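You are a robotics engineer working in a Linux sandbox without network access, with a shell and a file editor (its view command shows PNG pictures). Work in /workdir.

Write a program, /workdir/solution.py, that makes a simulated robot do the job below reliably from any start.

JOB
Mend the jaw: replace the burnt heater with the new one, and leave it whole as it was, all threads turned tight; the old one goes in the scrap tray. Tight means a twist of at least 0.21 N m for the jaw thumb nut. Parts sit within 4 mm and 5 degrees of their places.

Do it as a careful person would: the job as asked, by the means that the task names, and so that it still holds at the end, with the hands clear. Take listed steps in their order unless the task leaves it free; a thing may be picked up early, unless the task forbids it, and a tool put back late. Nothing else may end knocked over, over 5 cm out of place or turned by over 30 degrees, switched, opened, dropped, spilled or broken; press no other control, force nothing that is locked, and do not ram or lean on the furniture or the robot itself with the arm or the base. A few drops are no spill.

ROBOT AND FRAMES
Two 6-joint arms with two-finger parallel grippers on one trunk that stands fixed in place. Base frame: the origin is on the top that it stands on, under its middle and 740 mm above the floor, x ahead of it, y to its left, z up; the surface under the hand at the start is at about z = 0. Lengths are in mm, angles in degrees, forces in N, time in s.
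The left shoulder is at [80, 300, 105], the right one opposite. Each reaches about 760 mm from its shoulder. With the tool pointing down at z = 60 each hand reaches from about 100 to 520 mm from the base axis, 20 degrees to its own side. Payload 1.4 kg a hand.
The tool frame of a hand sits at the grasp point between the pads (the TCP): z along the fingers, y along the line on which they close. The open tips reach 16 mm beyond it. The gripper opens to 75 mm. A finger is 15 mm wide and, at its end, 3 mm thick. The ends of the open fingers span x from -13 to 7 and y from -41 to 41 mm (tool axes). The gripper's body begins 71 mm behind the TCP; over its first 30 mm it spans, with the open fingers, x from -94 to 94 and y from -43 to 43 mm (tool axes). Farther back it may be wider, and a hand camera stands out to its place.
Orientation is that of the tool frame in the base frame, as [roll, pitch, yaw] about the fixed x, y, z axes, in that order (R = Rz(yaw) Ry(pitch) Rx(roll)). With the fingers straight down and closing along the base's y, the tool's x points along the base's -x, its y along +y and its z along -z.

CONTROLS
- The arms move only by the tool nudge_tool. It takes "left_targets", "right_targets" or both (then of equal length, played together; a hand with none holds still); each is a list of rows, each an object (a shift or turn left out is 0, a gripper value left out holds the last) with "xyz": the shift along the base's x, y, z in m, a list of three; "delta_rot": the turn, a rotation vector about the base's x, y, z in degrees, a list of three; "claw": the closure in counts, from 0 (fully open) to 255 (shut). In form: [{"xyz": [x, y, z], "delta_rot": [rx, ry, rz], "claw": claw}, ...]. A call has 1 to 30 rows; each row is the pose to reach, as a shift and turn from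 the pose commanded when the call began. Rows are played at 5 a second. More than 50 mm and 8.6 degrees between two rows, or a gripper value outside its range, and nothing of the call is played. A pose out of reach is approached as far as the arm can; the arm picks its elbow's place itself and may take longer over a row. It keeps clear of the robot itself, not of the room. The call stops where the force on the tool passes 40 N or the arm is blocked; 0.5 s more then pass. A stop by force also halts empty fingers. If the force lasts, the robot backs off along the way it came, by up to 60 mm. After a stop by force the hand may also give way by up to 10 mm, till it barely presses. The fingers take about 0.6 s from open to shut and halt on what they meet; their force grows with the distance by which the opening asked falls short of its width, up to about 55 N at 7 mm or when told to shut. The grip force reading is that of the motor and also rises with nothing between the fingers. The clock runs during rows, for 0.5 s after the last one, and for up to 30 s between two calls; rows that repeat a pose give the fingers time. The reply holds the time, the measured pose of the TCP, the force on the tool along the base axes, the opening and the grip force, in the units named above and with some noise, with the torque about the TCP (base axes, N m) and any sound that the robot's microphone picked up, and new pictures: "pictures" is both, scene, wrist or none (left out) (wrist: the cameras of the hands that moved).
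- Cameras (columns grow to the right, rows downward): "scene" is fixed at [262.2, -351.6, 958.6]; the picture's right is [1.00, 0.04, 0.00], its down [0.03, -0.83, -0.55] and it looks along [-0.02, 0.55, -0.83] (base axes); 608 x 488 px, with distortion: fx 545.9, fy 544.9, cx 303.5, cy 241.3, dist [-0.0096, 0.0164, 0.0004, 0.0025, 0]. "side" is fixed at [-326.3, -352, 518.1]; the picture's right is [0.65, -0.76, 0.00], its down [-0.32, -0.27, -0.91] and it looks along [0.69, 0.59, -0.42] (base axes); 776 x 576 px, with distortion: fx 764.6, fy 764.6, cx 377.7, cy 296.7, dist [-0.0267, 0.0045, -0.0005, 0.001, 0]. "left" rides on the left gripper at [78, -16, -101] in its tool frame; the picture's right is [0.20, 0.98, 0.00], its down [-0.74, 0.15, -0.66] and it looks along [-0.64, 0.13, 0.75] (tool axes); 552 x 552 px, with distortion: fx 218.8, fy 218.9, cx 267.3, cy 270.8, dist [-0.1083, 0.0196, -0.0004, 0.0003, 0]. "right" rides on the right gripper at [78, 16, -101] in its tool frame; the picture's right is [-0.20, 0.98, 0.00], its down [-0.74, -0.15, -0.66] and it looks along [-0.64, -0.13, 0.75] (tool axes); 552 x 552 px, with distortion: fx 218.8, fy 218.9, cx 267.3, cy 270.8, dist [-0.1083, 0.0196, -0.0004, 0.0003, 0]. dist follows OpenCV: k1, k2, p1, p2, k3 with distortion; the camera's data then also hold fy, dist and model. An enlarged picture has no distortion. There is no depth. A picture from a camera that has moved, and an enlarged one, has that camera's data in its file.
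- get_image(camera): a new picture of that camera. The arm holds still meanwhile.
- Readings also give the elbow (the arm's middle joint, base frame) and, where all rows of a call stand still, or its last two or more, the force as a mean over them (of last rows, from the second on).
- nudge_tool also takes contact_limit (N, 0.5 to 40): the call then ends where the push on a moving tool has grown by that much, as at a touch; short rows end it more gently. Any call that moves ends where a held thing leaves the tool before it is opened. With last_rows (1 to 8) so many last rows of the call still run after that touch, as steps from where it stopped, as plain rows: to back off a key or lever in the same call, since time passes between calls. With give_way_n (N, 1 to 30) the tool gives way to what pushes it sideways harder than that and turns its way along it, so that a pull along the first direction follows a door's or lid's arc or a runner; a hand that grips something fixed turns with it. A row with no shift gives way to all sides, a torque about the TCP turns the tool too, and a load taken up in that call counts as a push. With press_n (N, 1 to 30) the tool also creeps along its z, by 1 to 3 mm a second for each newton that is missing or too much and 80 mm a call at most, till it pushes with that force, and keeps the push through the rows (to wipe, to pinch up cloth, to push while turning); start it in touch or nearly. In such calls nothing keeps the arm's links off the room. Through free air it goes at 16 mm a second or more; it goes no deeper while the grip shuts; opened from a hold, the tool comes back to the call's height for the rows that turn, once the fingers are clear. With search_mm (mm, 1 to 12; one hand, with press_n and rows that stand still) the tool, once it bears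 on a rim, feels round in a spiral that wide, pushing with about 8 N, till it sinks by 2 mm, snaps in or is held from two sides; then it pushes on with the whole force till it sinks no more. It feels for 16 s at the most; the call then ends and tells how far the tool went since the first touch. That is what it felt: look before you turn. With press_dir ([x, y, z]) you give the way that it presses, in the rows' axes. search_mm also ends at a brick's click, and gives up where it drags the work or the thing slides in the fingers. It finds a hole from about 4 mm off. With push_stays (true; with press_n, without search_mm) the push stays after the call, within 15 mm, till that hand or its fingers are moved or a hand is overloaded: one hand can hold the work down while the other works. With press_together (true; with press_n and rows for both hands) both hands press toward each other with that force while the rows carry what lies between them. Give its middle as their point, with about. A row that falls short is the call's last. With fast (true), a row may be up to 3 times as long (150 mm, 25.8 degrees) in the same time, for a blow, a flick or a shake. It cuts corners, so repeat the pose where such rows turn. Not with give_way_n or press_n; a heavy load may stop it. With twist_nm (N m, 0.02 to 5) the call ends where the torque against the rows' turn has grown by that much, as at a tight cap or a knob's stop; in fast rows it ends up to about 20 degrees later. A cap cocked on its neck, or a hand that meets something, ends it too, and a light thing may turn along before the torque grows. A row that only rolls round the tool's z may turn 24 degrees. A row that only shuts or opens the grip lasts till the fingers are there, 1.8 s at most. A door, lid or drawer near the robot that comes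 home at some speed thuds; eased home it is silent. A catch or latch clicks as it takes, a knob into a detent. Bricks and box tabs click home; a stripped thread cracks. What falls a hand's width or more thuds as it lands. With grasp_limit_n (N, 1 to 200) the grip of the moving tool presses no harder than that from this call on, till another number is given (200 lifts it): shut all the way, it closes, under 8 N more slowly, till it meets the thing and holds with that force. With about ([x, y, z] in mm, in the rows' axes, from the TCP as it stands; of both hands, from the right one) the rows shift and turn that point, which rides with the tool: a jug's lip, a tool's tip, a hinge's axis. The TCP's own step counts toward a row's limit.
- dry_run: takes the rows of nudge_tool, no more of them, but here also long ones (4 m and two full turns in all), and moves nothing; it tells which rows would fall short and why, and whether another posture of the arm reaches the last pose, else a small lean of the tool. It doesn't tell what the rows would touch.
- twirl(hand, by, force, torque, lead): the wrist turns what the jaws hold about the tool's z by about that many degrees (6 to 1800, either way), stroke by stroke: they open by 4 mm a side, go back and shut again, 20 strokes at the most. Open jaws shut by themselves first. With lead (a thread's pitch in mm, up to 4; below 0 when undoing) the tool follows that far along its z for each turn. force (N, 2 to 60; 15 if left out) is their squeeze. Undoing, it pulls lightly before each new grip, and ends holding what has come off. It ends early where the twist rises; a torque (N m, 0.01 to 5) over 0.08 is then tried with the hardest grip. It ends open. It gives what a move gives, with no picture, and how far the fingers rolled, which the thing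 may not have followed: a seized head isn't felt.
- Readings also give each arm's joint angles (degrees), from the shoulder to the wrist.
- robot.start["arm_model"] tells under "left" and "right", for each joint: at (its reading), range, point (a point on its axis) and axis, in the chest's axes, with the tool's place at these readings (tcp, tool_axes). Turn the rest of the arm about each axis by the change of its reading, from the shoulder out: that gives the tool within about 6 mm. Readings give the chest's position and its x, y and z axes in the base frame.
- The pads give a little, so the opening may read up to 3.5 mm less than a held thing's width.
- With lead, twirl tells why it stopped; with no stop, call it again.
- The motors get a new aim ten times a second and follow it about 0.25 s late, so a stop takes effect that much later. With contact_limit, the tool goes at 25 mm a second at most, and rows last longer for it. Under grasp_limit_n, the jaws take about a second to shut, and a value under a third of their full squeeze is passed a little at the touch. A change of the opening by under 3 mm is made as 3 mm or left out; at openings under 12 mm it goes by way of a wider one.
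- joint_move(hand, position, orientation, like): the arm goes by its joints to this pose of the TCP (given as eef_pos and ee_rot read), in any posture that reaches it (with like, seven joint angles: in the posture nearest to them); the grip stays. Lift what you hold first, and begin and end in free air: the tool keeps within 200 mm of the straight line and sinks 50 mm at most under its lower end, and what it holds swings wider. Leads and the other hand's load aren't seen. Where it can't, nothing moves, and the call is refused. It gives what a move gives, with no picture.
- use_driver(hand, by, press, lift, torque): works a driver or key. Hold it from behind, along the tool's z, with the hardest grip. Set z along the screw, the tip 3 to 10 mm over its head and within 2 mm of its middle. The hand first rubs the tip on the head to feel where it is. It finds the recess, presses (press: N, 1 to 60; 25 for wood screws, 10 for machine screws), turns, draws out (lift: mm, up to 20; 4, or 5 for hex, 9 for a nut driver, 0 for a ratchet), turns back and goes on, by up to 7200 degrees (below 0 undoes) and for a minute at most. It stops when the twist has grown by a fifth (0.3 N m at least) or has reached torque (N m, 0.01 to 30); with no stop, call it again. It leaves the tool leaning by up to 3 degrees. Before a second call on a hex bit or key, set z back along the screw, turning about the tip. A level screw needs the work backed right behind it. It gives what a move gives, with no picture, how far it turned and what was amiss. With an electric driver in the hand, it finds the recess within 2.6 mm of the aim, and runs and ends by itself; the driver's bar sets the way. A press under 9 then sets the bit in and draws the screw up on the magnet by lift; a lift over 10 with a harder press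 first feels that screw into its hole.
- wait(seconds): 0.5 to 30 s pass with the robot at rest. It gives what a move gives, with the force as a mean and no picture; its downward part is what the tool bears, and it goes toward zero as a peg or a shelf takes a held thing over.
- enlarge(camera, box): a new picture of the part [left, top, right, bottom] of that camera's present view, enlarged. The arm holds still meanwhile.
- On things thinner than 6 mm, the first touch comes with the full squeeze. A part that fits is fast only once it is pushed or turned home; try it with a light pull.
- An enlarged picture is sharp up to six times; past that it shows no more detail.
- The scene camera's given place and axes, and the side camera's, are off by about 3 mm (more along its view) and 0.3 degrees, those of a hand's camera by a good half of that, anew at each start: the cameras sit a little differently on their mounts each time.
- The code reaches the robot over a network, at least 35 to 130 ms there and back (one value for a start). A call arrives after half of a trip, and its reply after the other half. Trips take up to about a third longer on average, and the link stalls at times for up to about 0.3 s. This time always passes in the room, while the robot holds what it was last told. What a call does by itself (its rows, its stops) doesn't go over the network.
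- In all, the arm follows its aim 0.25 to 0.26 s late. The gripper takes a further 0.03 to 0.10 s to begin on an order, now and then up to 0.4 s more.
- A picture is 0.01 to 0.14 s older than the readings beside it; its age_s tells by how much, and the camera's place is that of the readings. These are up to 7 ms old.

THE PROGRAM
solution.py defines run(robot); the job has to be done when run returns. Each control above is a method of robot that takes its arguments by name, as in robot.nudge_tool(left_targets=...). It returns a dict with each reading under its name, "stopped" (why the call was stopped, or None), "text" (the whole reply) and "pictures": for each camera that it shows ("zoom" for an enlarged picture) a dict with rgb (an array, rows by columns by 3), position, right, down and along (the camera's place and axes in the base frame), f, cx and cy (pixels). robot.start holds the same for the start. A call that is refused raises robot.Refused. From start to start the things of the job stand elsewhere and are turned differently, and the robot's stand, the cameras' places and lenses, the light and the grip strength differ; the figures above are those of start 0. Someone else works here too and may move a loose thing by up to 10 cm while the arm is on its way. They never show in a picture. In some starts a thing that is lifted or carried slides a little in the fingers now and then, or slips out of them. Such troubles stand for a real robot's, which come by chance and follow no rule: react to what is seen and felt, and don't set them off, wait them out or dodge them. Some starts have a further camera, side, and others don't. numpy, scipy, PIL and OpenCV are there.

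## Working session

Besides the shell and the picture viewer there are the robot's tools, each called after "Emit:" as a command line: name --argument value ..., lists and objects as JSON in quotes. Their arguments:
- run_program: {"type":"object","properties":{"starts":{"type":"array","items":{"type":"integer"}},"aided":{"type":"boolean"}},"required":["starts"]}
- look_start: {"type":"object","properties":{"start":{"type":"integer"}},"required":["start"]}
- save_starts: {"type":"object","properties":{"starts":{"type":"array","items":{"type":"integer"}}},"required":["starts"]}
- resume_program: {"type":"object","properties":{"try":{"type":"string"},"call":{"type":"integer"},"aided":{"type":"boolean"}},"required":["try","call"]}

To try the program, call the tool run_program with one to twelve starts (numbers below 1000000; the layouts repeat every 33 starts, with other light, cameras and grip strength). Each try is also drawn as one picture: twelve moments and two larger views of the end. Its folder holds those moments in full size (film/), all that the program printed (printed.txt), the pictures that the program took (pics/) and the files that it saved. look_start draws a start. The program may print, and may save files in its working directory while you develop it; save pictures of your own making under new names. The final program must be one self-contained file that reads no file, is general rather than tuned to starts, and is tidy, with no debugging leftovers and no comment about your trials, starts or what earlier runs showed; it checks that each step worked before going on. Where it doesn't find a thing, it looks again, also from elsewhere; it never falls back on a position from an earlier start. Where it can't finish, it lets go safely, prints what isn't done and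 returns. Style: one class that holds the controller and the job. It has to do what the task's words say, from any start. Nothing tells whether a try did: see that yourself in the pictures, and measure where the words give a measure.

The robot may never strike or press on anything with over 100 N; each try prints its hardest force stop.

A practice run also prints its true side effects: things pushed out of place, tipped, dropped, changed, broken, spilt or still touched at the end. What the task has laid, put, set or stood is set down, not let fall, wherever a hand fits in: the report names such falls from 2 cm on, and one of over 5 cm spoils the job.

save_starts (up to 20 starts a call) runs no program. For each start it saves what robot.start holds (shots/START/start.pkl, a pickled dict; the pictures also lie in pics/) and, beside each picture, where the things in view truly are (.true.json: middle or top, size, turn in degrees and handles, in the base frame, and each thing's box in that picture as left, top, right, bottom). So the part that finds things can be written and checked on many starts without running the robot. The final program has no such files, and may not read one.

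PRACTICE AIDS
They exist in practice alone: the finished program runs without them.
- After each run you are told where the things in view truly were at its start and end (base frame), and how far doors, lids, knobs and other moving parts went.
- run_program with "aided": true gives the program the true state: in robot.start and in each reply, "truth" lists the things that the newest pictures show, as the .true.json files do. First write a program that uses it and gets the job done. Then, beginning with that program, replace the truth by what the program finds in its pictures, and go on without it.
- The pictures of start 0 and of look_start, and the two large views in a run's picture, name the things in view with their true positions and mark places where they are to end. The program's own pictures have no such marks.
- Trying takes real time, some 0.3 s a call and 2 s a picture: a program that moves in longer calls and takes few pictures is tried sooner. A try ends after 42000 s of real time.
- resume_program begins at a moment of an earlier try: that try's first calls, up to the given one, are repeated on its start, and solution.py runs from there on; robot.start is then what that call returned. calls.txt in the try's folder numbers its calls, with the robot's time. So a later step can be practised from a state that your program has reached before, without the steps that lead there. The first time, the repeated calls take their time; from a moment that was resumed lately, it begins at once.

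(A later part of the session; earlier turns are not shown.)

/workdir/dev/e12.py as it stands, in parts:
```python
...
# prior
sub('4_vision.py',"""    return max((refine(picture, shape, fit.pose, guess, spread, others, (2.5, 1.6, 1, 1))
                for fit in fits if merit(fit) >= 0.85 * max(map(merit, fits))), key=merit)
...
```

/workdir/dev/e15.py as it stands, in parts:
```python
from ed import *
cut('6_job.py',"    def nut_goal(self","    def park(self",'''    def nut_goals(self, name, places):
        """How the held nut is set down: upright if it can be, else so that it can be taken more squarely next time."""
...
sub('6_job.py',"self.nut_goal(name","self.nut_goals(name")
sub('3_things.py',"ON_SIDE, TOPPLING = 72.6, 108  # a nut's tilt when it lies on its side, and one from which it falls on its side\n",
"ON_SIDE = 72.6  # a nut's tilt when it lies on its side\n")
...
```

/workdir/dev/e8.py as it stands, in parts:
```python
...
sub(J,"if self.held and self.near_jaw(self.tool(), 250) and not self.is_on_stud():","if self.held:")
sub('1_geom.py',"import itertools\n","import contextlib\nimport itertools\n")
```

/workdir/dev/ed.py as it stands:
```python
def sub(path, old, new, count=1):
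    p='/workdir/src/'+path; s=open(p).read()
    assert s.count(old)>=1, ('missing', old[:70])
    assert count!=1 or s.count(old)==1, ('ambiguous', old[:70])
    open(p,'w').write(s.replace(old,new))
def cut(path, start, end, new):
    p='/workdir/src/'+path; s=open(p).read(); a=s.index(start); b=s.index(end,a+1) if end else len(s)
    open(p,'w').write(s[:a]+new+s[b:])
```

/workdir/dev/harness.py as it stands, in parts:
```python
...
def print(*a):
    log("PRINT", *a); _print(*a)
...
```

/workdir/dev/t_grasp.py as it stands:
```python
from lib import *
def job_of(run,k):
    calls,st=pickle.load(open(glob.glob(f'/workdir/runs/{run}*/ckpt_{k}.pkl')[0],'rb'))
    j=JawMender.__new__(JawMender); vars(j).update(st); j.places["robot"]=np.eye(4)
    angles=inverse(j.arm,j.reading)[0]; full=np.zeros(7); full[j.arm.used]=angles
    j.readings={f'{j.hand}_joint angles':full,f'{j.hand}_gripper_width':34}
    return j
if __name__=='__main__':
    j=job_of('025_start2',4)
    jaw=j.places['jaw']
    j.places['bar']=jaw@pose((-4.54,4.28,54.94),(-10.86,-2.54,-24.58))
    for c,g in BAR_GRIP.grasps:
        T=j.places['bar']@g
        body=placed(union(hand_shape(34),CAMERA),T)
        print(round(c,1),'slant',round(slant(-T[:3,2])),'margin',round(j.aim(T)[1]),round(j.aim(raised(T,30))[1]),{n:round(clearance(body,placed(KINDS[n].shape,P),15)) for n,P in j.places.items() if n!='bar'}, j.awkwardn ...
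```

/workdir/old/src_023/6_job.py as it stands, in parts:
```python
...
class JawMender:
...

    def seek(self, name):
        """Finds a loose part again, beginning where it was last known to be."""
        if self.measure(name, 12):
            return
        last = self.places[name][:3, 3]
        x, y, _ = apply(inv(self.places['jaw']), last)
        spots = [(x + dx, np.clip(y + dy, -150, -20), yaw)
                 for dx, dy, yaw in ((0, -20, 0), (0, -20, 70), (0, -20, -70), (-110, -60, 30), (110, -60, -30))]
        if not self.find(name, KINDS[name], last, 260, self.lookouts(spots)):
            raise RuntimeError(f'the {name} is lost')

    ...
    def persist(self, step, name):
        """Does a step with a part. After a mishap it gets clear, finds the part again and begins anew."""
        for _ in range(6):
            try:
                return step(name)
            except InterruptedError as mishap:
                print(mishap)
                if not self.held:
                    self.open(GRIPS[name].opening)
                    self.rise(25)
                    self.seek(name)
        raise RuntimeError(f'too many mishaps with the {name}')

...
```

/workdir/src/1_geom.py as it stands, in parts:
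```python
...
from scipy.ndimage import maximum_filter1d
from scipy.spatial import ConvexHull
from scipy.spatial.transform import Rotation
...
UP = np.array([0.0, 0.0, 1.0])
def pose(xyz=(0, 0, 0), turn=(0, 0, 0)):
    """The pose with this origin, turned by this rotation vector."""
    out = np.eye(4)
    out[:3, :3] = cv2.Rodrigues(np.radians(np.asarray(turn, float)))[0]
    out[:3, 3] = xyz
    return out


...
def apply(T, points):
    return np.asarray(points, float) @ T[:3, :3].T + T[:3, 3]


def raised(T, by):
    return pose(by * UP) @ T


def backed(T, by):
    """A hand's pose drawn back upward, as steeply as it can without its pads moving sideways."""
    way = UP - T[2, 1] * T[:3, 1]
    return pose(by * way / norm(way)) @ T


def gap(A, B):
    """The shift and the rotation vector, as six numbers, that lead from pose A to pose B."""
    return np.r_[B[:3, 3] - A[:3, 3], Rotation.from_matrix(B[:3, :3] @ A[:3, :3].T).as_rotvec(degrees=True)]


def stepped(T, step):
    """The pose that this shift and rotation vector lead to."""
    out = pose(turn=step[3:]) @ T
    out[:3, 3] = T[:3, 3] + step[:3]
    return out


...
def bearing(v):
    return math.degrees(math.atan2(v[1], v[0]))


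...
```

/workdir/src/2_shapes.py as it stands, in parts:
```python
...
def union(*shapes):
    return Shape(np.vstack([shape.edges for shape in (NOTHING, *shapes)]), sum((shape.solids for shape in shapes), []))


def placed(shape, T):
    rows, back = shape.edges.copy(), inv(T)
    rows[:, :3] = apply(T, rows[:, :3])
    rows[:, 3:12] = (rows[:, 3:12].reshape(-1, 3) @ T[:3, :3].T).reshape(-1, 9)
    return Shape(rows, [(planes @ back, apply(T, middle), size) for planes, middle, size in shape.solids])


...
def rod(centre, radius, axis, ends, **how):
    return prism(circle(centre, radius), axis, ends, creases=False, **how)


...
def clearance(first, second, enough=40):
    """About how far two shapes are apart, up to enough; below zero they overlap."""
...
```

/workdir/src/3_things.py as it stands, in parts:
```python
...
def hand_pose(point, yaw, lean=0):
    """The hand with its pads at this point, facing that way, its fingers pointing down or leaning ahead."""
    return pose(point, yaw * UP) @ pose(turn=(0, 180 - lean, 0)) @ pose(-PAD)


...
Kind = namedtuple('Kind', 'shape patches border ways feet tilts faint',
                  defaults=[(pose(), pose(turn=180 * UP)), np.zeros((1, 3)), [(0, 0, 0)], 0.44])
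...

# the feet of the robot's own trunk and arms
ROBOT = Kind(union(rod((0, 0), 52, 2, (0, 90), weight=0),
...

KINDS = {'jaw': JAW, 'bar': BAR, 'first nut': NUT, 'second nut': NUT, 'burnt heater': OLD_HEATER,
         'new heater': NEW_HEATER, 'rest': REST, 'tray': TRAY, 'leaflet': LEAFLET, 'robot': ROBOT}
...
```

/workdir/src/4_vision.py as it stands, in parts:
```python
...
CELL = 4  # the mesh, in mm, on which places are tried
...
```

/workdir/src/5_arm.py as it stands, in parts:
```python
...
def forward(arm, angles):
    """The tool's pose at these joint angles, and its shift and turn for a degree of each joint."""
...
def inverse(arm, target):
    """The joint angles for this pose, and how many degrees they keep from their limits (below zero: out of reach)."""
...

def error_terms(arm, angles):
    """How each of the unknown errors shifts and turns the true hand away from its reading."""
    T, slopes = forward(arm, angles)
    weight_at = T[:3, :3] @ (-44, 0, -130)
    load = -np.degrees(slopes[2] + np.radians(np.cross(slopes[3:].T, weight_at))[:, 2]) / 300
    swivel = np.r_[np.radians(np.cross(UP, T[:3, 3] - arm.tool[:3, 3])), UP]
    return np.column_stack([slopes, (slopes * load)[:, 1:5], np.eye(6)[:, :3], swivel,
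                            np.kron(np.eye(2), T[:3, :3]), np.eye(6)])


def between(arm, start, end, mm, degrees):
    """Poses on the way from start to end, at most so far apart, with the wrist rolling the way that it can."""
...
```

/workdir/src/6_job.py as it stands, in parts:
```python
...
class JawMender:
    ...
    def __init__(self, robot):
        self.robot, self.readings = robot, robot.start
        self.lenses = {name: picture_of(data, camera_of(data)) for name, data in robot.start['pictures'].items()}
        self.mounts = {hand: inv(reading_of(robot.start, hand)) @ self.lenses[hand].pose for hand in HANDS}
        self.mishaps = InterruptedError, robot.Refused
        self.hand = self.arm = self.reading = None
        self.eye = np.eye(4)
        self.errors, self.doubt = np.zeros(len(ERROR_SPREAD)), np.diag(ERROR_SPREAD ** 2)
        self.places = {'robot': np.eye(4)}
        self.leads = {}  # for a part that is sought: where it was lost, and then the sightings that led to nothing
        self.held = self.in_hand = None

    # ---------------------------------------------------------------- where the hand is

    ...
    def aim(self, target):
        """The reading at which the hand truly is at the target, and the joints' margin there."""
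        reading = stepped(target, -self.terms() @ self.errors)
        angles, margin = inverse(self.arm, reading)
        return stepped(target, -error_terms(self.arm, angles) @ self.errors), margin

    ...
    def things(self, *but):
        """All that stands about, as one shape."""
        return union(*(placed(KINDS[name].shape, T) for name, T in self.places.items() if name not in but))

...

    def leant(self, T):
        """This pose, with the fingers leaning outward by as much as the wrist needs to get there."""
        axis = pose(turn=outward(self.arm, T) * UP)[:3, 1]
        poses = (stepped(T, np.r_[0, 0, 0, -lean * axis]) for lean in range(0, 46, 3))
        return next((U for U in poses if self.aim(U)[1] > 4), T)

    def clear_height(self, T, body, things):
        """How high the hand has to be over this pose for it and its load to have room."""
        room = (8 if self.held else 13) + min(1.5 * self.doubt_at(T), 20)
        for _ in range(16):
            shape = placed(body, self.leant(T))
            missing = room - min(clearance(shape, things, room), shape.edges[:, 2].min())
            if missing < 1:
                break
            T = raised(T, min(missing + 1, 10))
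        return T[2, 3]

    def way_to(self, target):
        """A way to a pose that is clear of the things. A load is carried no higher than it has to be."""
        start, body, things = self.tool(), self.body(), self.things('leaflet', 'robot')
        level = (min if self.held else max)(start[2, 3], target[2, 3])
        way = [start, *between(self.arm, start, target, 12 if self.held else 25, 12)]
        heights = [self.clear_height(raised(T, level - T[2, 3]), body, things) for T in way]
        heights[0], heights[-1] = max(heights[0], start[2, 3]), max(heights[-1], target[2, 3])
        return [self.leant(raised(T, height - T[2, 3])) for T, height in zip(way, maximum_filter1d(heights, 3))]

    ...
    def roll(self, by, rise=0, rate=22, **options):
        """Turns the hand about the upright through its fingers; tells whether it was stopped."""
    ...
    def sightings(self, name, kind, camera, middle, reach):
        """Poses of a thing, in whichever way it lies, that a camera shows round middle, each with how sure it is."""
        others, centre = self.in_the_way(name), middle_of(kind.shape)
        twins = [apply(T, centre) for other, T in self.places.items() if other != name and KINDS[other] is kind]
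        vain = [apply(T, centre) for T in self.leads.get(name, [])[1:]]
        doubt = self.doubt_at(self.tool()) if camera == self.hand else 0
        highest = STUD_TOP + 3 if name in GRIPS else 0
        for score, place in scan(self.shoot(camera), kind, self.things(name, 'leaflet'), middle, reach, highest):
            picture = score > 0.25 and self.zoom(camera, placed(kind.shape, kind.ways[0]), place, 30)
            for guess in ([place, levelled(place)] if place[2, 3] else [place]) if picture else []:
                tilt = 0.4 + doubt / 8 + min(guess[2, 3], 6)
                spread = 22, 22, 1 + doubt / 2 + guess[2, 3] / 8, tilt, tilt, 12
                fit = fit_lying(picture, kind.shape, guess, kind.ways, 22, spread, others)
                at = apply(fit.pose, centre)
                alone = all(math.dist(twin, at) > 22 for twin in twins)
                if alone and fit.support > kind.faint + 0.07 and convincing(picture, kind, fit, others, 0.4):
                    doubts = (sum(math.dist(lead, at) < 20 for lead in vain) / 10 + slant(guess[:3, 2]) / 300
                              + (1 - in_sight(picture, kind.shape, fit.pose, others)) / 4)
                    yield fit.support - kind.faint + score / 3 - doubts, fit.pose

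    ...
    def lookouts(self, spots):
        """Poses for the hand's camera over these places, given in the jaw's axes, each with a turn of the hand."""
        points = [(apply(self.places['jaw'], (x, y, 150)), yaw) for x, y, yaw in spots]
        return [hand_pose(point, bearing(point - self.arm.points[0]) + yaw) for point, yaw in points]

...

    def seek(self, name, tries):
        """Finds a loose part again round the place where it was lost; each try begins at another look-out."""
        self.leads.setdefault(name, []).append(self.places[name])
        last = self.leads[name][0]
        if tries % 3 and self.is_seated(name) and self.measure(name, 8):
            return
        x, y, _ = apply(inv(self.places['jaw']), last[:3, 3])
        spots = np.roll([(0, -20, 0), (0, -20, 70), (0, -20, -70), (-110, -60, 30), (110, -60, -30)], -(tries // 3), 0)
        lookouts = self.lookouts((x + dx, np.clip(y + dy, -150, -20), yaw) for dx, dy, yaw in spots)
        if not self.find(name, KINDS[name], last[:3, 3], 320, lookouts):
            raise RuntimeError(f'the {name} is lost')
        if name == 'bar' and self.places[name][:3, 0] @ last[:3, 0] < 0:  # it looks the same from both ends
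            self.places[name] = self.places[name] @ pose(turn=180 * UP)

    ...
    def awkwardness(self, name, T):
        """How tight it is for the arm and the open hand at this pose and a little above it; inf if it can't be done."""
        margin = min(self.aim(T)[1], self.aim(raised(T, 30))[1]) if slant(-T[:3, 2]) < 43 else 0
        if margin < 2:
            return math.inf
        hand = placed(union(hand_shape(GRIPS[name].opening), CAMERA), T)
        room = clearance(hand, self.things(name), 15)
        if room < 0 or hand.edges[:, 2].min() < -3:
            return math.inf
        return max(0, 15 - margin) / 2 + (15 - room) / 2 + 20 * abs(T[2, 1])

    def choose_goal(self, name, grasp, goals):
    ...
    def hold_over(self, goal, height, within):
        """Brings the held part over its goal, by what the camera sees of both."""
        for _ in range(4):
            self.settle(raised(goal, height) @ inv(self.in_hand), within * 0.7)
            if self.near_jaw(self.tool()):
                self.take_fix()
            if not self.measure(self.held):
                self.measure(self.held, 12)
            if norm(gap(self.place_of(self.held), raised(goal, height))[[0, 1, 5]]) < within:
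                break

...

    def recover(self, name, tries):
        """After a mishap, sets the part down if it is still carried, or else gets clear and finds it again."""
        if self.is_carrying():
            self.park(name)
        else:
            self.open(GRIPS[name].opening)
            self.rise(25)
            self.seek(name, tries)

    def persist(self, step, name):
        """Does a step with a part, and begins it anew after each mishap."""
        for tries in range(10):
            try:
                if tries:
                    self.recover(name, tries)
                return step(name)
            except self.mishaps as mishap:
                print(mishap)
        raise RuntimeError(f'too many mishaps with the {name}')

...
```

View /workdir/view/m1.png

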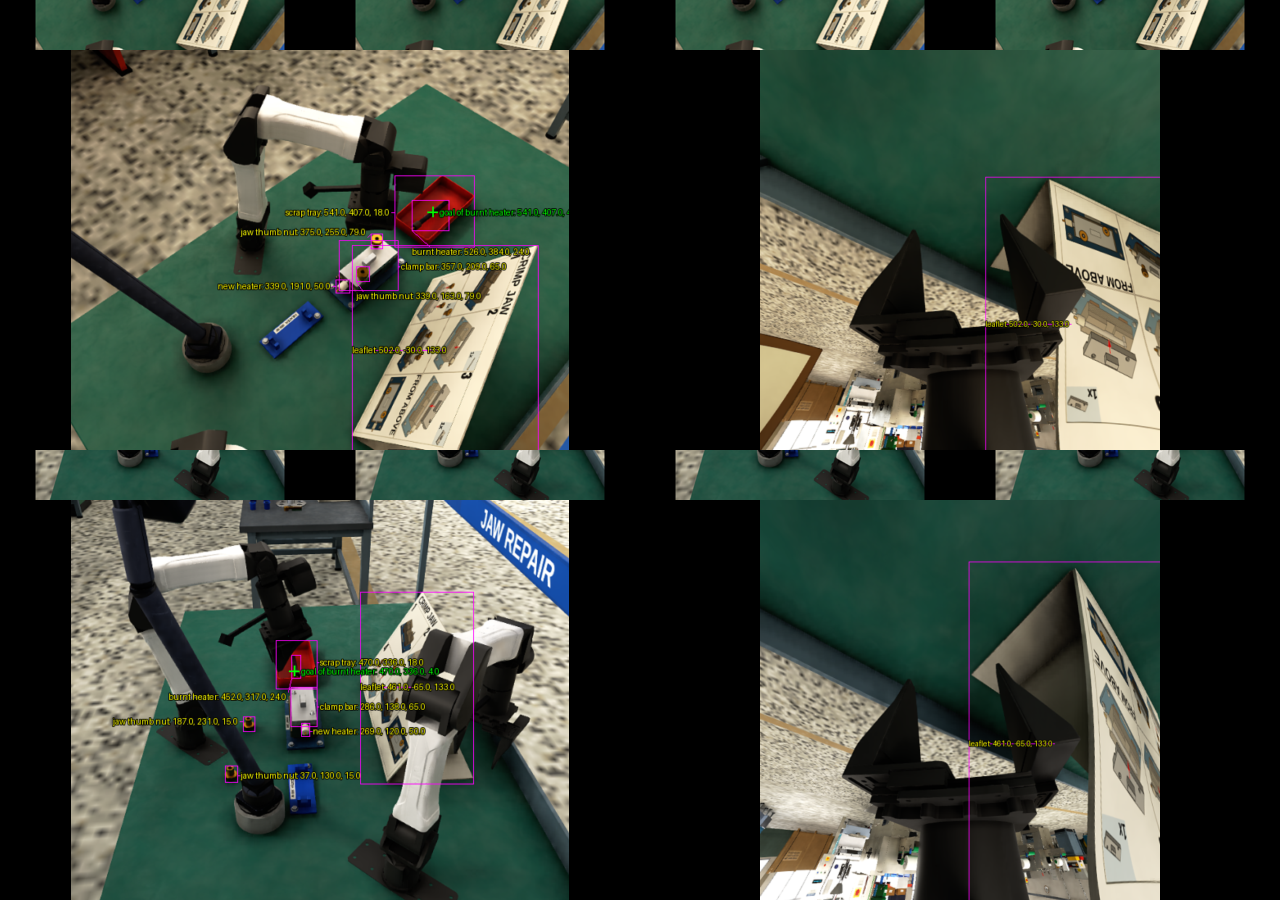

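```bash
cd /workdir/dev && cat > e16.py <<'E'
from ed import *
sub('1_geom.py',"from scipy.spatial import ConvexHull","from scipy.optimize import lsq_linear\nfrom scipy.spatial import ConvexHull")
sub('5_arm.py',"def error_terms(arm, angles):",'''def within_limits(arm, target, margin):
    """The pose at the target's place that is turned as nearly like it as the joints allow."""
    low, high = arm.limits[:, 0] + margin, arm.limits[:, 1] - margin
    angles, weights = np.clip(inverse(arm, target)[0], low, high), np.diag([10, 10, 10, 1, 1, 1])
    for _ in range(6):
        T, slopes = forward(arm, angles)
        bounds = np.maximum(low - angles, -20), np.minimum(high - angles, 20)
        angles = angles + lsq_linear(weights @ slopes, weights @ gap(T, target), bounds, 'bvls').x
    return forward(arm, angles)[0]


def error_terms(arm, angles):''')
cut('6_job.py',"    def leant(self, T):","    def clear_height(",'''    def leant(self, T):
        """This pose, with the fingers leaning by as much as the wrist needs to get there."""
        reading, margin = self.aim(T)
        return T if margin > 4 else stepped(within_limits(self.arm, reading, 4), gap(reading, T))

    def off_robot(self, T):
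        """This pose, moved ahead as far as the hand needs to be well clear of the robot's own body."""
        body = self.body()
        while clearance(placed(body, self.leant(T)), ROBOT_BODY) < 30:
            T = pose((8, 0, 0)) @ T
        return T

''')
sub('6_job.py',"""        way = [start, *between(self.arm, start, target, 12 if self.held else 25, 12)]
        heights = [self.clear_height(raised(T, level - T[2, 3]), body, things) for T in way]
""","""        way = [raised(T, level - T[2, 3]) for T in (start, *between(self.arm, start, target, 12 if self.held else 25, 12))]
        way[1:-1] = map(self.off_robot, way[1:-1])
        heights = [self.clear_height(T, body, things) for T in way]
""")
sub('6_job.py',"return [hand_pose(point, bearing(point - self.arm.points[0]) + yaw) for point, yaw in points]",
 "return [self.off_robot(hand_pose(point, bearing(point - self.arm.points[0]) + yaw)) for point, yaw in points]")
cut('3_things.py',"# the feet of the robot's own","KINDS = {",'''# the feet of the robot's own trunk and arms, and with them its slanting mast
ROBOT = Kind(union(rod((0, 0), 52, 2, (0, 90), weight=0),
                   *(rod((60, y), 55, 2, (0, 140), weight=0) for y in (-300, 300))), [], [])
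ROBOT_BODY = union(ROBOT.shape, placed(rod((0, 0), 35, 2, (0, 500), weight=0), pose(75 * UP, (0, -19, 0))))

''')
sub('6_job.py',"""        room = clearance(hand, self.things(name), 15)
        if room < 0 or hand.edges[:, 2].min() < -3:
            return math.inf
        return max(0, 15 - margin) / 2 + (15 - room) / 2 + 20 * abs(T[2, 1])
""","""        room, apart = clearance(hand, self.things(name), 15), clearance(hand, ROBOT_BODY, 40)
        if room < 0 or apart < 8 or hand.edges[:, 2].min() < -3:
            return math.inf
        whim = self.dice.uniform(0, 2 * self.tries)  # so that what has failed is tried another way
        return max(0, 15 - margin) / 2 + (15 - room) / 2 + (40 - apart) / 3 + 20 * abs(T[2, 1]) + whim
""")
sub('6_job.py',"        self.held = self.in_hand = None\n","        self.held = self.in_hand = None\n        self.tries, self.dice = 0, np.random.default_rng(0)\n")
sub('6_job.py',"def seek(self, name, tries):","def seek(self, name):")
sub('6_job.py',"if tries % 3 and","if self.tries % 3 and")
sub('6_job.py',"""        spots = np.roll([(0, -20, 0), (0, -20, 70), (0, -20, -70), (-110, -60, 30), (110, -60, -30)], -(tries // 3), 0)
        lookouts = self.lookouts((x + dx, np.clip(y + dy, -150, -20), yaw) for dx, dy, yaw in spots)
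""","""        spots = [(0, -20, 0), (0, -20, 70), (0, -20, -70), (-110, -60, 30), (110, -60, -30)]
        lookouts = self.lookouts((x + dx, np.clip(y + dy, -150, -20), yaw)
                                 for dx, dy, yaw in np.roll(spots, -(self.tries // 3), axis=0))
""")
sub('6_job.py',"def recover(self, name, tries):","def recover(self, name):")
sub('6_job.py',"self.seek(name, tries)","self.seek(name)")
sub('6_job.py',"""        for tries in range(10):
            try:
                if tries:
                    self.recover(name, tries)
""","""        for self.tries in range(10):
            try:
                if self.tries:
                    self.recover(name)
""")
# scan: nearness
sub('4_vision.py',"""    for _ in range(4):
        i, j = np.unravel_index(best.argmax(), best.shape)
""","""    far = np.hypot(*(cells - side // 2)) * CELL / reach if highest else 0
    for _ in range(6 if highest else 4):
        i, j = np.unravel_index((best - far ** 2 / 2).argmax(), best.shape)
""")
sub('6_job.py',"""                alone = all(math.dist(twin, at) > 22 for twin in twins)
                if alone and fit""","""                likely = at[0] > 0 and all(math.dist(twin, at) > 22 for twin in twins)
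                if likely and fit""")
E
python3 e16.py; sed -i 's/j.places\["robot"\]=np.eye(4)/j.places["robot"]=np.eye(4); j.tries=0; j.dice=np.random.default_rng(0)/' t_grasp.py
cat > t_way.py <<'E'
from t_nut import *
# plan ways between random feasible nut grasps/goals; check joint margins and robot clearance along them
rng=np.random.default_rng(0); name='first nut'; W=[]
for run in ['027_start27','027_start29','027_start30','027_start31','027_start33','027_start39']:
    j=job_of(run,7); jaw=j.places['jaw']; j.places.pop(name); j.places[name]=pose((900,900,0))
    def rnd():
        while True:
            T=hand_pose(apply(jaw,(rng.uniform(-220,220),rng.uniform(-230,-60),15)),rng.uniform(0,360),rng.choice([0,36,-36]))
            if j.awkwardness(name,T)<math.inf: return T
    for n in range(12):
        a=j.leant(backed(rnd(),16)); b=j.leant(backed(rnd(),30)) if n%3 else j.leant(j.lookouts([(rng.uniform(-250,250),rng.uniform(-150,-20),rng.choice([0,70,-70]))])[0])
        j.tool=lambda: a; t=time.time(); way=[a,*j.way_to(b),b]; t=time.time()-t
        path=[T for e in zip(way,way[1:]) for T in between(j.arm,*e,30,7.5)]
        body=j.body(); m=min(j.aim(T)[1] for T in path); c=min(clearance(placed(body,T),ROBOT_BODY) for T in path); r=min(clearance(placed(body,T),j.things('robot')) for T in path)
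        print(run[4:],len(path),f'margin {m:.1f} robot {c:.0f} things {r:.0f} top {max(T[2,3] for T in path):.0f} {t:.1f}s', 'BAD' if m<0.5 or c<8 or r<0 else ''); del j.tool
E
python3 t_way.py
```

```text
start27 14 margin 4.5 robot 40 things 40 top 159 0.1s 
start27 45 margin 20.1 robot 30 things 11 top 52 0.2s 
start27 34 margin 18.8 robot 12 things 23 top 54 0.2s 
start27 18 margin 4.6 robot 40 things 40 top 159 0.1s 
start27 20 margin 16.9 robot 40 things 20 top 52 0.1s 
start27 8 margin 24.6 robot 40 things 40 top 54 0.1s 
start27 35 margin 4.1 robot 40 things 40 top 159 0.2s 
start27 20 margin 25.3 robot 23 things 40 top 54 0.1s 
start27 30 margin 27.1 robot 40 things 38 top 52 0.1s 
start27 22 margin 4.8 robot 24 things 23 top 159 0.1s 
start27 18 margin 26.0 robot 27 things 13 top 52 0.1s 
start27 44 margin 5.8 robot 16 things 28 top 52 0.3s 
start29 29 margin 3.9 robot 40 things 40 top 159 0.2s 
start29 36 margin 4.4 robot 40 things 11 top 66 0.2s 
start29 12 margin 28.6 robot 36 things 14 top 61 0.1s 
start29 20 margin 4.0 robot 40 things 40 top 159 0.1s 
start29 6 margin 28.1 robot 40 things 20 top 54 0.0s 
start29 18 margin 22.9 robot 40 things 22 top 52 0.1s 
start29 42 margin 4.0 robot 37 things 25 top 159 0.3s 
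start29 12 margin 25.2 robot 40 things 15 top 54 0.0s 
start29 14 margin 26.8 robot 40 things 27 top 54 0.1s 
start29 50 margin 4.4 robot 31 things 39 top 159 0.2s 
start29 16 margin 21.8 robot 40 things 40 top 54 0.1s 
start29 22 margin 25.8 robot 15 things 40 top 52 0.2s 
start30 31 margin 4.0 robot 40 things 40 top 159 0.2s 
start30 24 margin 21.4 robot 40 things 20 top 52 0.1s 
start30 28 margin 25.9 robot 40 things 39 top 52 0.1s 
start30 16 margin 3.8 robot 40 things 40 top 159 0.1s 
start30 21 margin 28.3 robot 29 things 14 top 98 0.3s 
start30 62 margin 5.3 robot 40 things 21 top 52 0.2s 
start30 24 margin 4.5 robot 27 things 40 top 159 0.1s 
start30 14 margin 13.5 robot 40 things 22 top 54 0.1s 
start30 6 margin 7.5 robot 40 things 21 top 52 0.0s 
start30 25 margin 4.0 robot 40 things 40 top 159 0.2s 
start30 22 margin 22.4 robot 30 things 15 top 52 0.1s 
start30 10 margin 23.8 robot 37 things 24 top 54 0.1s 
start31 18 margin 2.9 robot 28 things 40 top 159 0.2s 
start31 26 margin 5.9 robot 40 things 14 top 52 0.1s 
start31 8 margin 25.7 robot 40 things 40 top 54 0.1s 
start31 32 margin 3.2 robot 40 things 40 top 159 0.2s 
start31 47 margin 4.7 robot 40 things 31 top 52 0.3s 
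start31 12 margin 21.1 robot 40 things 40 top 52 0.0s 
start31 33 margin 3.0 robot 40 things 40 top 159 0.2s 
start31 24 margin 19.1 robot 40 things 15 top 54 0.1s 
start31 32 margin 10.5 robot 40 things 40 top 52 0.1s 
start31 17 margin 2.2 robot 25 things 37 top 159 0.1s 
start31 11 margin 10.0 robot 40 things 9 top 63 0.1s 
start31 7 margin 17.1 robot 40 things 37 top 54 0.0s 
start33 11 margin 4.4 robot 40 things 28 top 159 0.1s 
start33 49 margin 16.1 robot 16 things 16 top 54 0.4s 
start33 16 margin 16.1 robot 40 things 14 top 60 0.1s 
start33 36 margin 2.8 robot 40 things 40 top 159 0.2s 
start33 9 margin 27.2 robot 40 things 13 top 54 0.1s 
start33 45 margin 11.0 robot 40 things 31 top 52 0.2s 
start33 15 margin 2.9 robot 40 things 40 top 159 0.2s 
start33 47 margin 11.2 robot 40 things 14 top 52 0.2s 
start33 16 margin 31.0 robot 20 things 15 top 60 0.2s 
start33 25 margin 4.3 robot 40 things 40 top 159 0.1s 
start33 56 margin 6.0 robot 40 things 8 top 122 0.5s 
start33 28 margin 4.7 robot 27 things 15 top 87 0.2s 
start39 37 margin 3.5 robot 40 things 36 top 159 0.2s 
start39 12 margin 22.3 robot 35 things 14 top 57 0.1s 
start39 26 margin 23.0 robot 30 things 16 top 52 0.1s 
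start39 17 margin 4.6 robot 35 things 30 top 159 0.1s 
start39 10 margin 22.9 robot 40 things 40 top 52 0.0s 
start39 36 margin 4.6 robot 40 things 14 top 56 0.1s 
start39 19 margin 4.2 robot 40 things 20 top 159 0.1s 
start39 10 margin 8.1 robot 40 things 15 top 65 0.1s 
start39 23 margin 21.5 robot 13 things 15 top 107 0.3s 
start39 12 margin 3.5 robot 40 things 27 top 159 0.1s 
start39 34 margin 5.0 robot 29 things 21 top 72 0.3s 
start39 32 margin 14.8 robot 17 things 21 top 52 0.2s 
```

```bash
cd /workdir && ls && wc -l src/*.py && cat mk && ls runs | tail -20
```

```text
dev
exp
mk
old
pics
runs
shots
solution.py
src
start0
tools
view
  102 src/1_geom.py
  132 src/2_shapes.py
  131 src/3_things.py
  249 src/4_vision.py
   87 src/5_arm.py
  768 src/6_job.py
 1469 total
#!/usr/bin/env python3
"""mk final | mk SCRIPT [RUN STEP [LAST]]"""
import sys,glob,pickle,base64,zlib,os
class Refused(Exception): pass
src=''.join(open(f).read() for f in sorted(glob.glob('/workdir/src/[1-9]_*.py')))
a=sys.argv[1:]
if a[0]!='final':
    state=None; calls=0; first=0; last=int(a[3]) if len(a)>3 else 99
    if len(a)>1 and a[1]!='-':
        d=glob.glob(f'/workdir/runs/{a[1]}*')[0]; first=a[2]
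        calls,st=pickle.load(open(f'{d}/ckpt_{first}.pkl','rb')); st.pop('mishaps',0); state=base64.b64encode(zlib.compress(pickle.dumps(st))).decode()
        print('resume',d[9:],'call',calls); first=int(first) if first.isdigit() else 0
    traced='calibrate_eye choose_grasp best_of travel pick set_down insert let_go hold_over lower straddle unscrew find seek tighten park fetch recover find_leaflet give_up'.split()
    src+=f'\n\nSTATE={state!r}\nCALLS0={calls}\nFIRST,LAST={first},{last}\nTRACED={traced}\n'+open('/workdir/dev/harness.py').read()+open(f'/workdir/dev/s_{a[0]}.py').read()
open('/workdir/solution.py','w').write(src); compile(src,'solution.py','exec'); os.system('date')
027_start29
027_start30
027_start31
027_start32
027_start33
027_start35
027_start36
027_start37
027_start38
027_start39
028_start0
028_start27
028_start3
028_start33
028_start36
028_start39
028_start6
028_start7
029_start0
030_start0
```

```bash
cd /workdir && cat src/1_geom.py src/2_shapes.py src/3_things.py
```

```text
"""Replaces the burnt heater of a crimp jaw, with the arm that stands nearest to it.

Things are found by their colours and then measured by fitting their edges to enlarged pictures. The jaw is
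bolted down and serves as the landmark from which the error of the arm's readings is learnt.
Poses are 4 x 4 matrices in the base frame; lengths are in mm and angles in degrees.
"""
import contextlib
import itertools
import math
from collections import namedtuple
from functools import reduce
from operator import itemgetter
from types import SimpleNamespace

import cv2
import numpy as np
from scipy.ndimage import maximum_filter1d
from scipy.optimize import lsq_linear
from scipy.spatial import ConvexHull
from scipy.spatial.transform import Rotation

# ------------------------------------------------------------------------------------------------ poses

UP = np.array([0.0, 0.0, 1.0])


def pose(xyz=(0, 0, 0), turn=(0, 0, 0)):
    """The pose with this origin, turned by this rotation vector."""
    out = np.eye(4)
    out[:3, :3] = cv2.Rodrigues(np.radians(np.asarray(turn, float)))[0]
    out[:3, 3] = xyz
    return out


def framed(origin, axes):
    """The pose with this origin and these x, y and z axes."""
    return pose(origin, Rotation.from_matrix(np.transpose(axes)).as_rotvec(degrees=True))


def inv(T):
    out = np.eye(4)
    out[:3, :3] = T[:3, :3].T
    out[:3, 3] = -T[:3, :3].T @ T[:3, 3]
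    return out


def apply(T, points):
    return np.asarray(points, float) @ T[:3, :3].T + T[:3, 3]


def raised(T, by):
    return pose(by * UP) @ T


def backed(T, by):
    """A hand's pose drawn back upward, as steeply as it can without its pads moving sideways."""
    way = UP - T[2, 1] * T[:3, 1]
    return pose(by * way / norm(way)) @ T


def gap(A, B):
    """The shift and the rotation vector, as six numbers, that lead from pose A to pose B."""
    return np.r_[B[:3, 3] - A[:3, 3], Rotation.from_matrix(B[:3, :3] @ A[:3, :3].T).as_rotvec(degrees=True)]


def stepped(T, step):
    """The pose that this shift and rotation vector lead to."""
    out = pose(turn=step[3:]) @ T
    out[:3, 3] = T[:3, 3] + step[:3]
    return out


def norm(v):
    return float(np.linalg.norm(v))


def wrap(angle):
    return (angle + 180) % 360 - 180


def bearing(v):
    return math.degrees(math.atan2(v[1], v[0]))


def slant(a, b=UP):
    """The angle between two unit vectors."""
    return math.degrees(math.acos(np.clip(np.dot(a, b), -1, 1)))


def levelled(T, z=0):
    return pose((*T[:2, 3], z), (bearing(T[:, 1]) - 90) * UP)


def cheapest(options, further):
    """Of these pairs of a cost and an option, the best one once a further cost is added; else inf and None."""
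    best = math.inf, None
    for cost, option in sorted(options, key=itemgetter(0)):
        if cost < best[0]:
            best = min(best, (cost + further(option), option), key=itemgetter(0))
    return best


# ------------------------------------------------------------------------------------------------ shapes

# A row of edges holds a point, the edge's direction, the two faces that meet there, whether they meet in a crease,
# how much the edge counts and the length that the point stands for. A solid is convex: its planes and a ball round it.
Shape = namedtuple('Shape', 'edges solids')
NOTHING = Shape(np.zeros((0, 15)), [])


def union(*shapes):
    return Shape(np.vstack([shape.edges for shape in (NOTHING, *shapes)]), sum((shape.solids for shape in shapes), []))


def placed(shape, T):
    rows, back = shape.edges.copy(), inv(T)
    rows[:, :3] = apply(T, rows[:, :3])
    rows[:, 3:12] = (rows[:, 3:12].reshape(-1, 3) @ T[:3, :3].T).reshape(-1, 9)
    return Shape(rows, [(planes @ back, apply(T, middle), size) for planes, middle, size in shape.solids])


def edges_of(shape):
    """The edges that count, without the solids."""
    return Shape(shape.edges[shape.edges[:, 13] > 0], [])


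def edge(a, b, face1, face2, crease, weight):
    length = norm(b - a)
    count = int(length / (1.5 if weight else 8) + 0.77) or 1
    points = a + np.outer((np.arange(count) + 0.5) / count, b - a)
    common = np.r_[(b - a) / length, face1, face2, crease, weight, length / count]
    return Shape(np.hstack([points, np.tile(common, (count, 1))]), [])


def solid(corners):
    middle = corners.mean(axis=0)
    planes = np.unique(ConvexHull(corners).equations.round(4), axis=0)
    return Shape(NOTHING.edges, [(planes, middle, np.linalg.norm(corners - middle, axis=1).max())])


def circle(centre, radius, count=28):
    angles = np.arange(count) * 2 * math.pi / count
    return np.asarray(centre, float) + radius * 1.004 * np.c_[np.cos(angles), np.sin(angles)]


def rectangle(x, y):
    return np.array([(x[0], y[0]), (x[1], y[0]), (x[1], y[1]), (x[0], y[1])], float)


def rounded(half, radius):
    """A rectangle about the origin with round corners."""
    arc = circle((0, 0), radius, 16)
    return np.array([arc[(4 * k + i) % 16] + np.multiply(signs, np.subtract(half, radius))
                     for k, signs in enumerate(((1, 1), (-1, 1), (-1, -1), (1, -1))) for i in range(5)])


def prism(section, axis, ends, weight=1.0, rims=(1, 1), creases=True):
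    """A convex, anticlockwise section drawn out along an axis."""
    frame = np.roll(np.eye(3), -(axis + 1), axis=0)
    rings = [np.c_[section, np.full(len(section), end)] @ frame for end in ends]
    sides = np.cross(np.roll(rings[0], -1, axis=0) - rings[0], frame[2])
    sides /= np.linalg.norm(sides, axis=1)[:, None]
    parts = [solid(np.vstack(rings))]
    for i in range(len(section)):
        parts.append(edge(rings[0][i], rings[1][i], sides[i - 1], sides[i], creases, weight))
        parts += [edge(ring[i - 1], ring[i], sides[i - 1], sign * frame[2], True, weight * rim)
                  for ring, sign, rim in zip(rings, (-1, 1), rims)]
    return union(*parts)


def box(x, y, z, **how):
    return prism(rectangle(x, y), 2, z, **how)


def rod(centre, radius, axis, ends, **how):
    return prism(circle(centre, radius), axis, ends, creases=False, **how)


def taper(near, far, weight):
    """The solid between two four-cornered sections; only its outline shows."""
    sides = np.cross(np.roll(far, -1, axis=0) - near, far - np.roll(near, -1, axis=0))
    outward = np.sign((sides * (near - (near + far).mean(axis=0) / 2)).sum(1))
    sides *= (outward / np.linalg.norm(sides, axis=1))[:, None]
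    return union(solid(np.vstack([near, far])),
                 *(edge(near[i], far[i], sides[i - 1], sides[i], False, weight) for i in range(4)))


def mark(outline, z, weight=1.0, facing=UP):
    """An outline drawn on a level face."""
    corners = np.c_[outline, np.full(len(outline), z)]
    return union(*(edge(a, b, facing, facing, True, weight) for a, b in zip(corners, np.roll(corners, 1, axis=0))))


def free_run(shape, points, ends):
    """How far each point gets on the straight way to its end before it is in the shape; inf if it never is."""
    run = np.full(len(points), np.inf)
    distance = np.linalg.norm(ends - points, axis=1)
    rays = (ends - points) / distance[:, None]
    for planes, middle, size in shape.solids:
        aside = ((middle - points) ** 2).sum(1) - ((middle - points) * rays).sum(1) ** 2
        near = np.flatnonzero(aside < size ** 2)
        rate = rays[near] @ planes[:, :3].T + 1e-12
        reach = -(points[near] @ planes[:, :3].T + planes[:, 3] + 0.05) / rate
        enter = np.where(rate < 0, reach, 0).max(axis=1)
        hit = enter < np.minimum(np.where(rate > 0, reach, np.inf).min(axis=1), distance[near])
        run[near] = np.minimum(run[near], np.where(hit, enter, np.inf))
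    return run


def hidden_by(shape, points, eye):
    """Which of these points lie in or behind the shape, seen from the eye."""
    return free_run(shape, points, eye) < np.inf


def middle_of(shape):
    return shape.edges[:, :3].mean(axis=0)


def grounded(shape, turn):
    """The pose in which a shape, turned so, touches the table with its middle over the origin."""
    T = pose(turn=turn)
    return pose((*-apply(T, middle_of(shape))[:2], -apply(T, shape.edges[:, :3])[:, 2].min())) @ T


def clearance(first, second, enough=40):
    """About how far two shapes are apart, up to enough; below zero they overlap."""
    for one, other in ((first, second), (second, first)):
        points = one.edges[::3, :3]
        for planes, middle, size in other.solids:
            near = points[((points - middle) ** 2).sum(1) < (size + max(enough, 0)) ** 2]
            enough = (near @ planes[:, :3].T + planes[:, 3]).max(axis=1).min(initial=enough)
    return enough


# ------------------------------------------------------------------------------------------------ the things

PAD = np.array([0.0, 0.0, 9.0])  # the place between the finger tips that takes hold of a thing, in the tool's axes
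STUDS = {'first nut': (45, 20), 'second nut': (-45, -20)}
GROOVE_Z, BAR_Z, NUT_Z, STUD_TOP = 49.3, 50, 64, 73
PITCH = 1.25


def finger(side):
    levels = ((13.7, -4.7, 0, 2.5), (-1.7, -18.6, 0, 5.3), (-14.8, -30.2, 0.9, 7.8), (-52.3, -64.2, 3.2, 23.9),
              (-72, -70, 4, 25))
    sections = [np.array([(x, side * y, z) for x, y in rectangle((back, 6.6), (inner, outer))])
                for z, back, inner, outer in levels]
    return union(*map(taper, sections, sections[1:], (1, 1, 1, 0)))


FINGERS = {side: finger(side) for side in (-1, 1)}
WRIST = union(box((-94, 14), (-55, 55), (-100, -68), weight=0), box((-110, 5), (-45, 45), (-220, -100), weight=0))
CAMERA = box((60, 105), (-35, 35), (-135, -88), weight=0)


def hand_shape(opening):
    """The fingers and the wrist, in the tool's axes."""
    return union(WRIST, *(placed(shape, pose((0, side * opening / 2, 0))) for side, shape in FINGERS.items()))


def hand_pose(point, yaw, lean=0):
    """The hand with its pads at this point, facing that way, its fingers pointing down or leaning ahead."""
    return pose(point, yaw * UP) @ pose(turn=(0, 180 - lean, 0)) @ pose(-PAD)


def centred(T):
    """A part's pose in the tool's axes, once the flat pads have drawn it to their middle and squared it up."""
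    y, z = np.array([0, math.copysign(1, T[1, 1]), 0]), T[:3, 2] * (1, 0, 1)
    return framed(T[:3, 3] * (1, 0, 1), [np.cross(y, z) / norm(z), y, z / norm(z)])


def lattice(xs, ys, z):
    return np.stack(np.meshgrid(xs, ys, float(z), indexing='ij'), axis=-1).reshape(-1, 3)


def spots(colour, xs, ys, z):
    return colour, lattice(xs, ys, z)


def ring(colour, outline, z):
    return colour, np.c_[outline, np.full(len(outline), z)]


def ground(outline):
    return [ring('table', outline, 0)]


# A kind of thing has its shape, patches of colour that tell it from others, a border round it where the table
# shows, and the ways in which it may lie on the table. One that may lean on others has feet, and tilts to be tried.
# Where less than the share faint of its outline is seen, it is not there.
Kind = namedtuple('Kind', 'shape patches border ways feet tilts faint',
                  defaults=[(pose(), pose(turn=180 * UP)), np.zeros((1, 3)), [(0, 0, 0)], 0.44])

JAW = Kind(
    union(box((-99.9, 99.9), (-44.9, 44.9), (0, 6.9), rims=(0.3, 1)),
          *(mark(circle((x, y), 7.5), 9.25) for x in (-89, 89) for y in (-34, 34)),
          mark(rectangle((-30.2, 30.2), (-45, -35.5)), 8),
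          box((-74.9, 74.9), (-30, 30), (16, 38.2), rims=(1, 0)),
          box((-74.9, 74.9), (-34.1, -30), (17, 38.7), weight=0.4),
          *(edges_of(box(xs, (-30, 30), (38.2, 49.3), rims=(0.2, 1))) for xs in ((-74.9, -15.1), (15.1, 74.9))),
          *(box(xs, ys, (38.2, 49.3), weight=0) for xs in ((-74.9, -15.1), (15.1, 74.9))
            for ys in ((-30, -6.7), (6.7, 30))), box((-74.9, -57.5), (-30, 30), (38.2, 49.3), weight=0),
          *(box(xs, (-7, 7), (38.2, 42.7), weight=0) for xs in ((-58, -15.1), (15.1, 74.9))),
          *(rod(stud, 3.85, 2, (49.3, STUD_TOP), rims=(0.3, 0.5)) for stud in STUDS.values())),
    [spots('blue', (-90, 90), (-18, 0, 18), 7), spots('blue', (-65, -45, 45, 65), (-40, 40), 7)],
    ground(rounded((114, 59), 45)))

BAR = Kind(
    union(box((-70, 70), (-29, 29), (0, 14)), box((-17.5, 17.5), (-6.2, 6.2), (14, 29), weight=0.3),
          *(mark(circle(stud, 4.6), 14, weight=0.5) for stud in STUDS.values())),
    [spots('pale', (-60, -30, 0, 30, 60), (-20, 0, 20), 14)], ground(rounded((84, 44), 25)), [pose()],
    lattice(np.linspace(-68, 68, 18), np.linspace(-27, 27, 8), 0),
    lattice(sorted(range(-36, 37, 12), key=abs), sorted(range(-48, 49, 12), key=abs), 0), 0.5)

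NUT_SHAPE = union(rod((0, 0), 13.7, 2, (19, 29.5)), rod((0, 0), 7.75, 2, (0, 19)),
                  mark(circle((0, 0), 4.25), 29.5), mark(circle((0, 0), 4.25), 0, facing=-UP))
ON_SIDE = 72.6  # a nut's tilt when it lies on its side
NUT = Kind(NUT_SHAPE, [ring('brass', circle((0, 0), 8, 10), 25)], ground(circle((0, 0), 30, 12)),
           [pose(), grounded(NUT_SHAPE, (0, 180, 0)),
            *(pose(turn=yaw * UP) @ grounded(NUT_SHAPE, (0, ON_SIDE, 0)) for yaw in range(0, 360, 24))],
           faint=0.41)

HEATER = union(rod((0, 0), 6.05, 0, (-56.3, 76.6)), rod((0, 0), 9.4, 0, (76.6, 96.7)), rod((0, 0), 2.2, 0, (96.7, 106)))
LYING = (ground(rounded((100, 20), 15) + (25, 0)), [pose(turn=yaw * UP) @ pose((-20, 0, 7)) for yaw in (0, 180)],
         lattice(range(-76, 77, 4), (0,), 0), lattice((0,), sorted(range(-36, 37, 6), key=abs), 0), 0.33)
OLD_HEATER = Kind(HEATER, [spots('dark', range(-50, 95, 10), (0,), 0)], *LYING)
NEW_HEATER = Kind(HEATER, [spots('pale', range(-50, 75, 20), (0,), 3), spots('pale', (83, 92), (-4, 4), 5)], *LYING)

REST = Kind(
    union(box((-73.7, 73.7), (-27.3, 27.3), (0, 5), rims=(0.3, 1)),
          mark(circle((63.5, -18), 7.06), 7.3), mark(circle((-63.5, 18), 7.06), 7.3),
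          mark(rectangle((-34.4, 35), (-25, -13.65)), 5.9),
          *(box(xs, ys, (5, 27.2), weight=0.3) for xs in ((-48.7, -39.1), (49.75, 59))
            for ys in ((-11.3, -4.65), (9.65, 16.3))),
          *(box(xs, (-5, 10), (5, 18.5), weight=0) for xs in ((-48.7, -39.1), (49.75, 59)))),
    [spots('blue', range(-45, 70, 18), (21,), 5), spots('blue', (-67, -55, -43, 45), (-20,), 5),
     spots('pale', (-28, -10, 10, 28), (-19,), 6)], ground(rounded((90, 42), 35)))
ON_REST = pose((-8, 1.5, 25))

TRAY = Kind(
    union(edges_of(prism(rounded((105, 55), 12), 2, (0, 35), creases=False)),
          box((-100, 100), (-50, 50), (0.5, 4), weight=0),
          *(box((-98, 98), ys, (0.5, 34.5), weight=0) for ys in ((-54, -50), (50, 54))),
          *(box(xs, (-48, 48), (0.5, 34.5), weight=0) for xs in ((-104, -100), (100, 104)))),
    [spots('red', range(-99, 100, 33), (-49, 0, 49), z) for z in (4, 32)], [], faint=0.52)

# the room that is kept clear of behind the leaflet's foot
LEAFLET = Kind(prism(np.array([(0, 0), (300, 0), (300, 265), (95, 265)], float), 0, (-400, 400), weight=0), [], [])

# the feet of the robot's own trunk and arms, and with them its slanting mast
ROBOT = Kind(union(rod((0, 0), 52, 2, (0, 90), weight=0),
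                   *(rod((60, y), 55, 2, (0, 140), weight=0) for y in (-300, 300))), [], [])
ROBOT_BODY = union(ROBOT.shape, placed(rod((0, 0), 35, 2, (0, 500), weight=0), pose(75 * UP, (0, -19, 0))))

KINDS = {'jaw': JAW, 'bar': BAR, 'first nut': NUT, 'second nut': NUT, 'burnt heater': OLD_HEATER,
         'new heater': NEW_HEATER, 'rest': REST, 'tray': TRAY, 'leaflet': LEAFLET, 'robot': ROBOT}

CLOSED_JAW = Kind(
    union(JAW.shape, placed(BAR.shape, pose(BAR_Z * UP)), placed(HEATER, pose(GROOVE_Z * UP)),
          *(placed(NUT.shape, pose((*stud, NUT_Z))) for stud in STUDS.values())),
    JAW.patches + [spots('pale', (-60, -20, 20, 60), (-12, 12), NUT_Z)]
    + [ring('brass', circle(stud, 8, 5), NUT_Z + 29) for stud in STUDS.values()], JAW.border)
FULL_REST = REST._replace(shape=union(REST.shape, placed(HEATER, ON_REST)))
```

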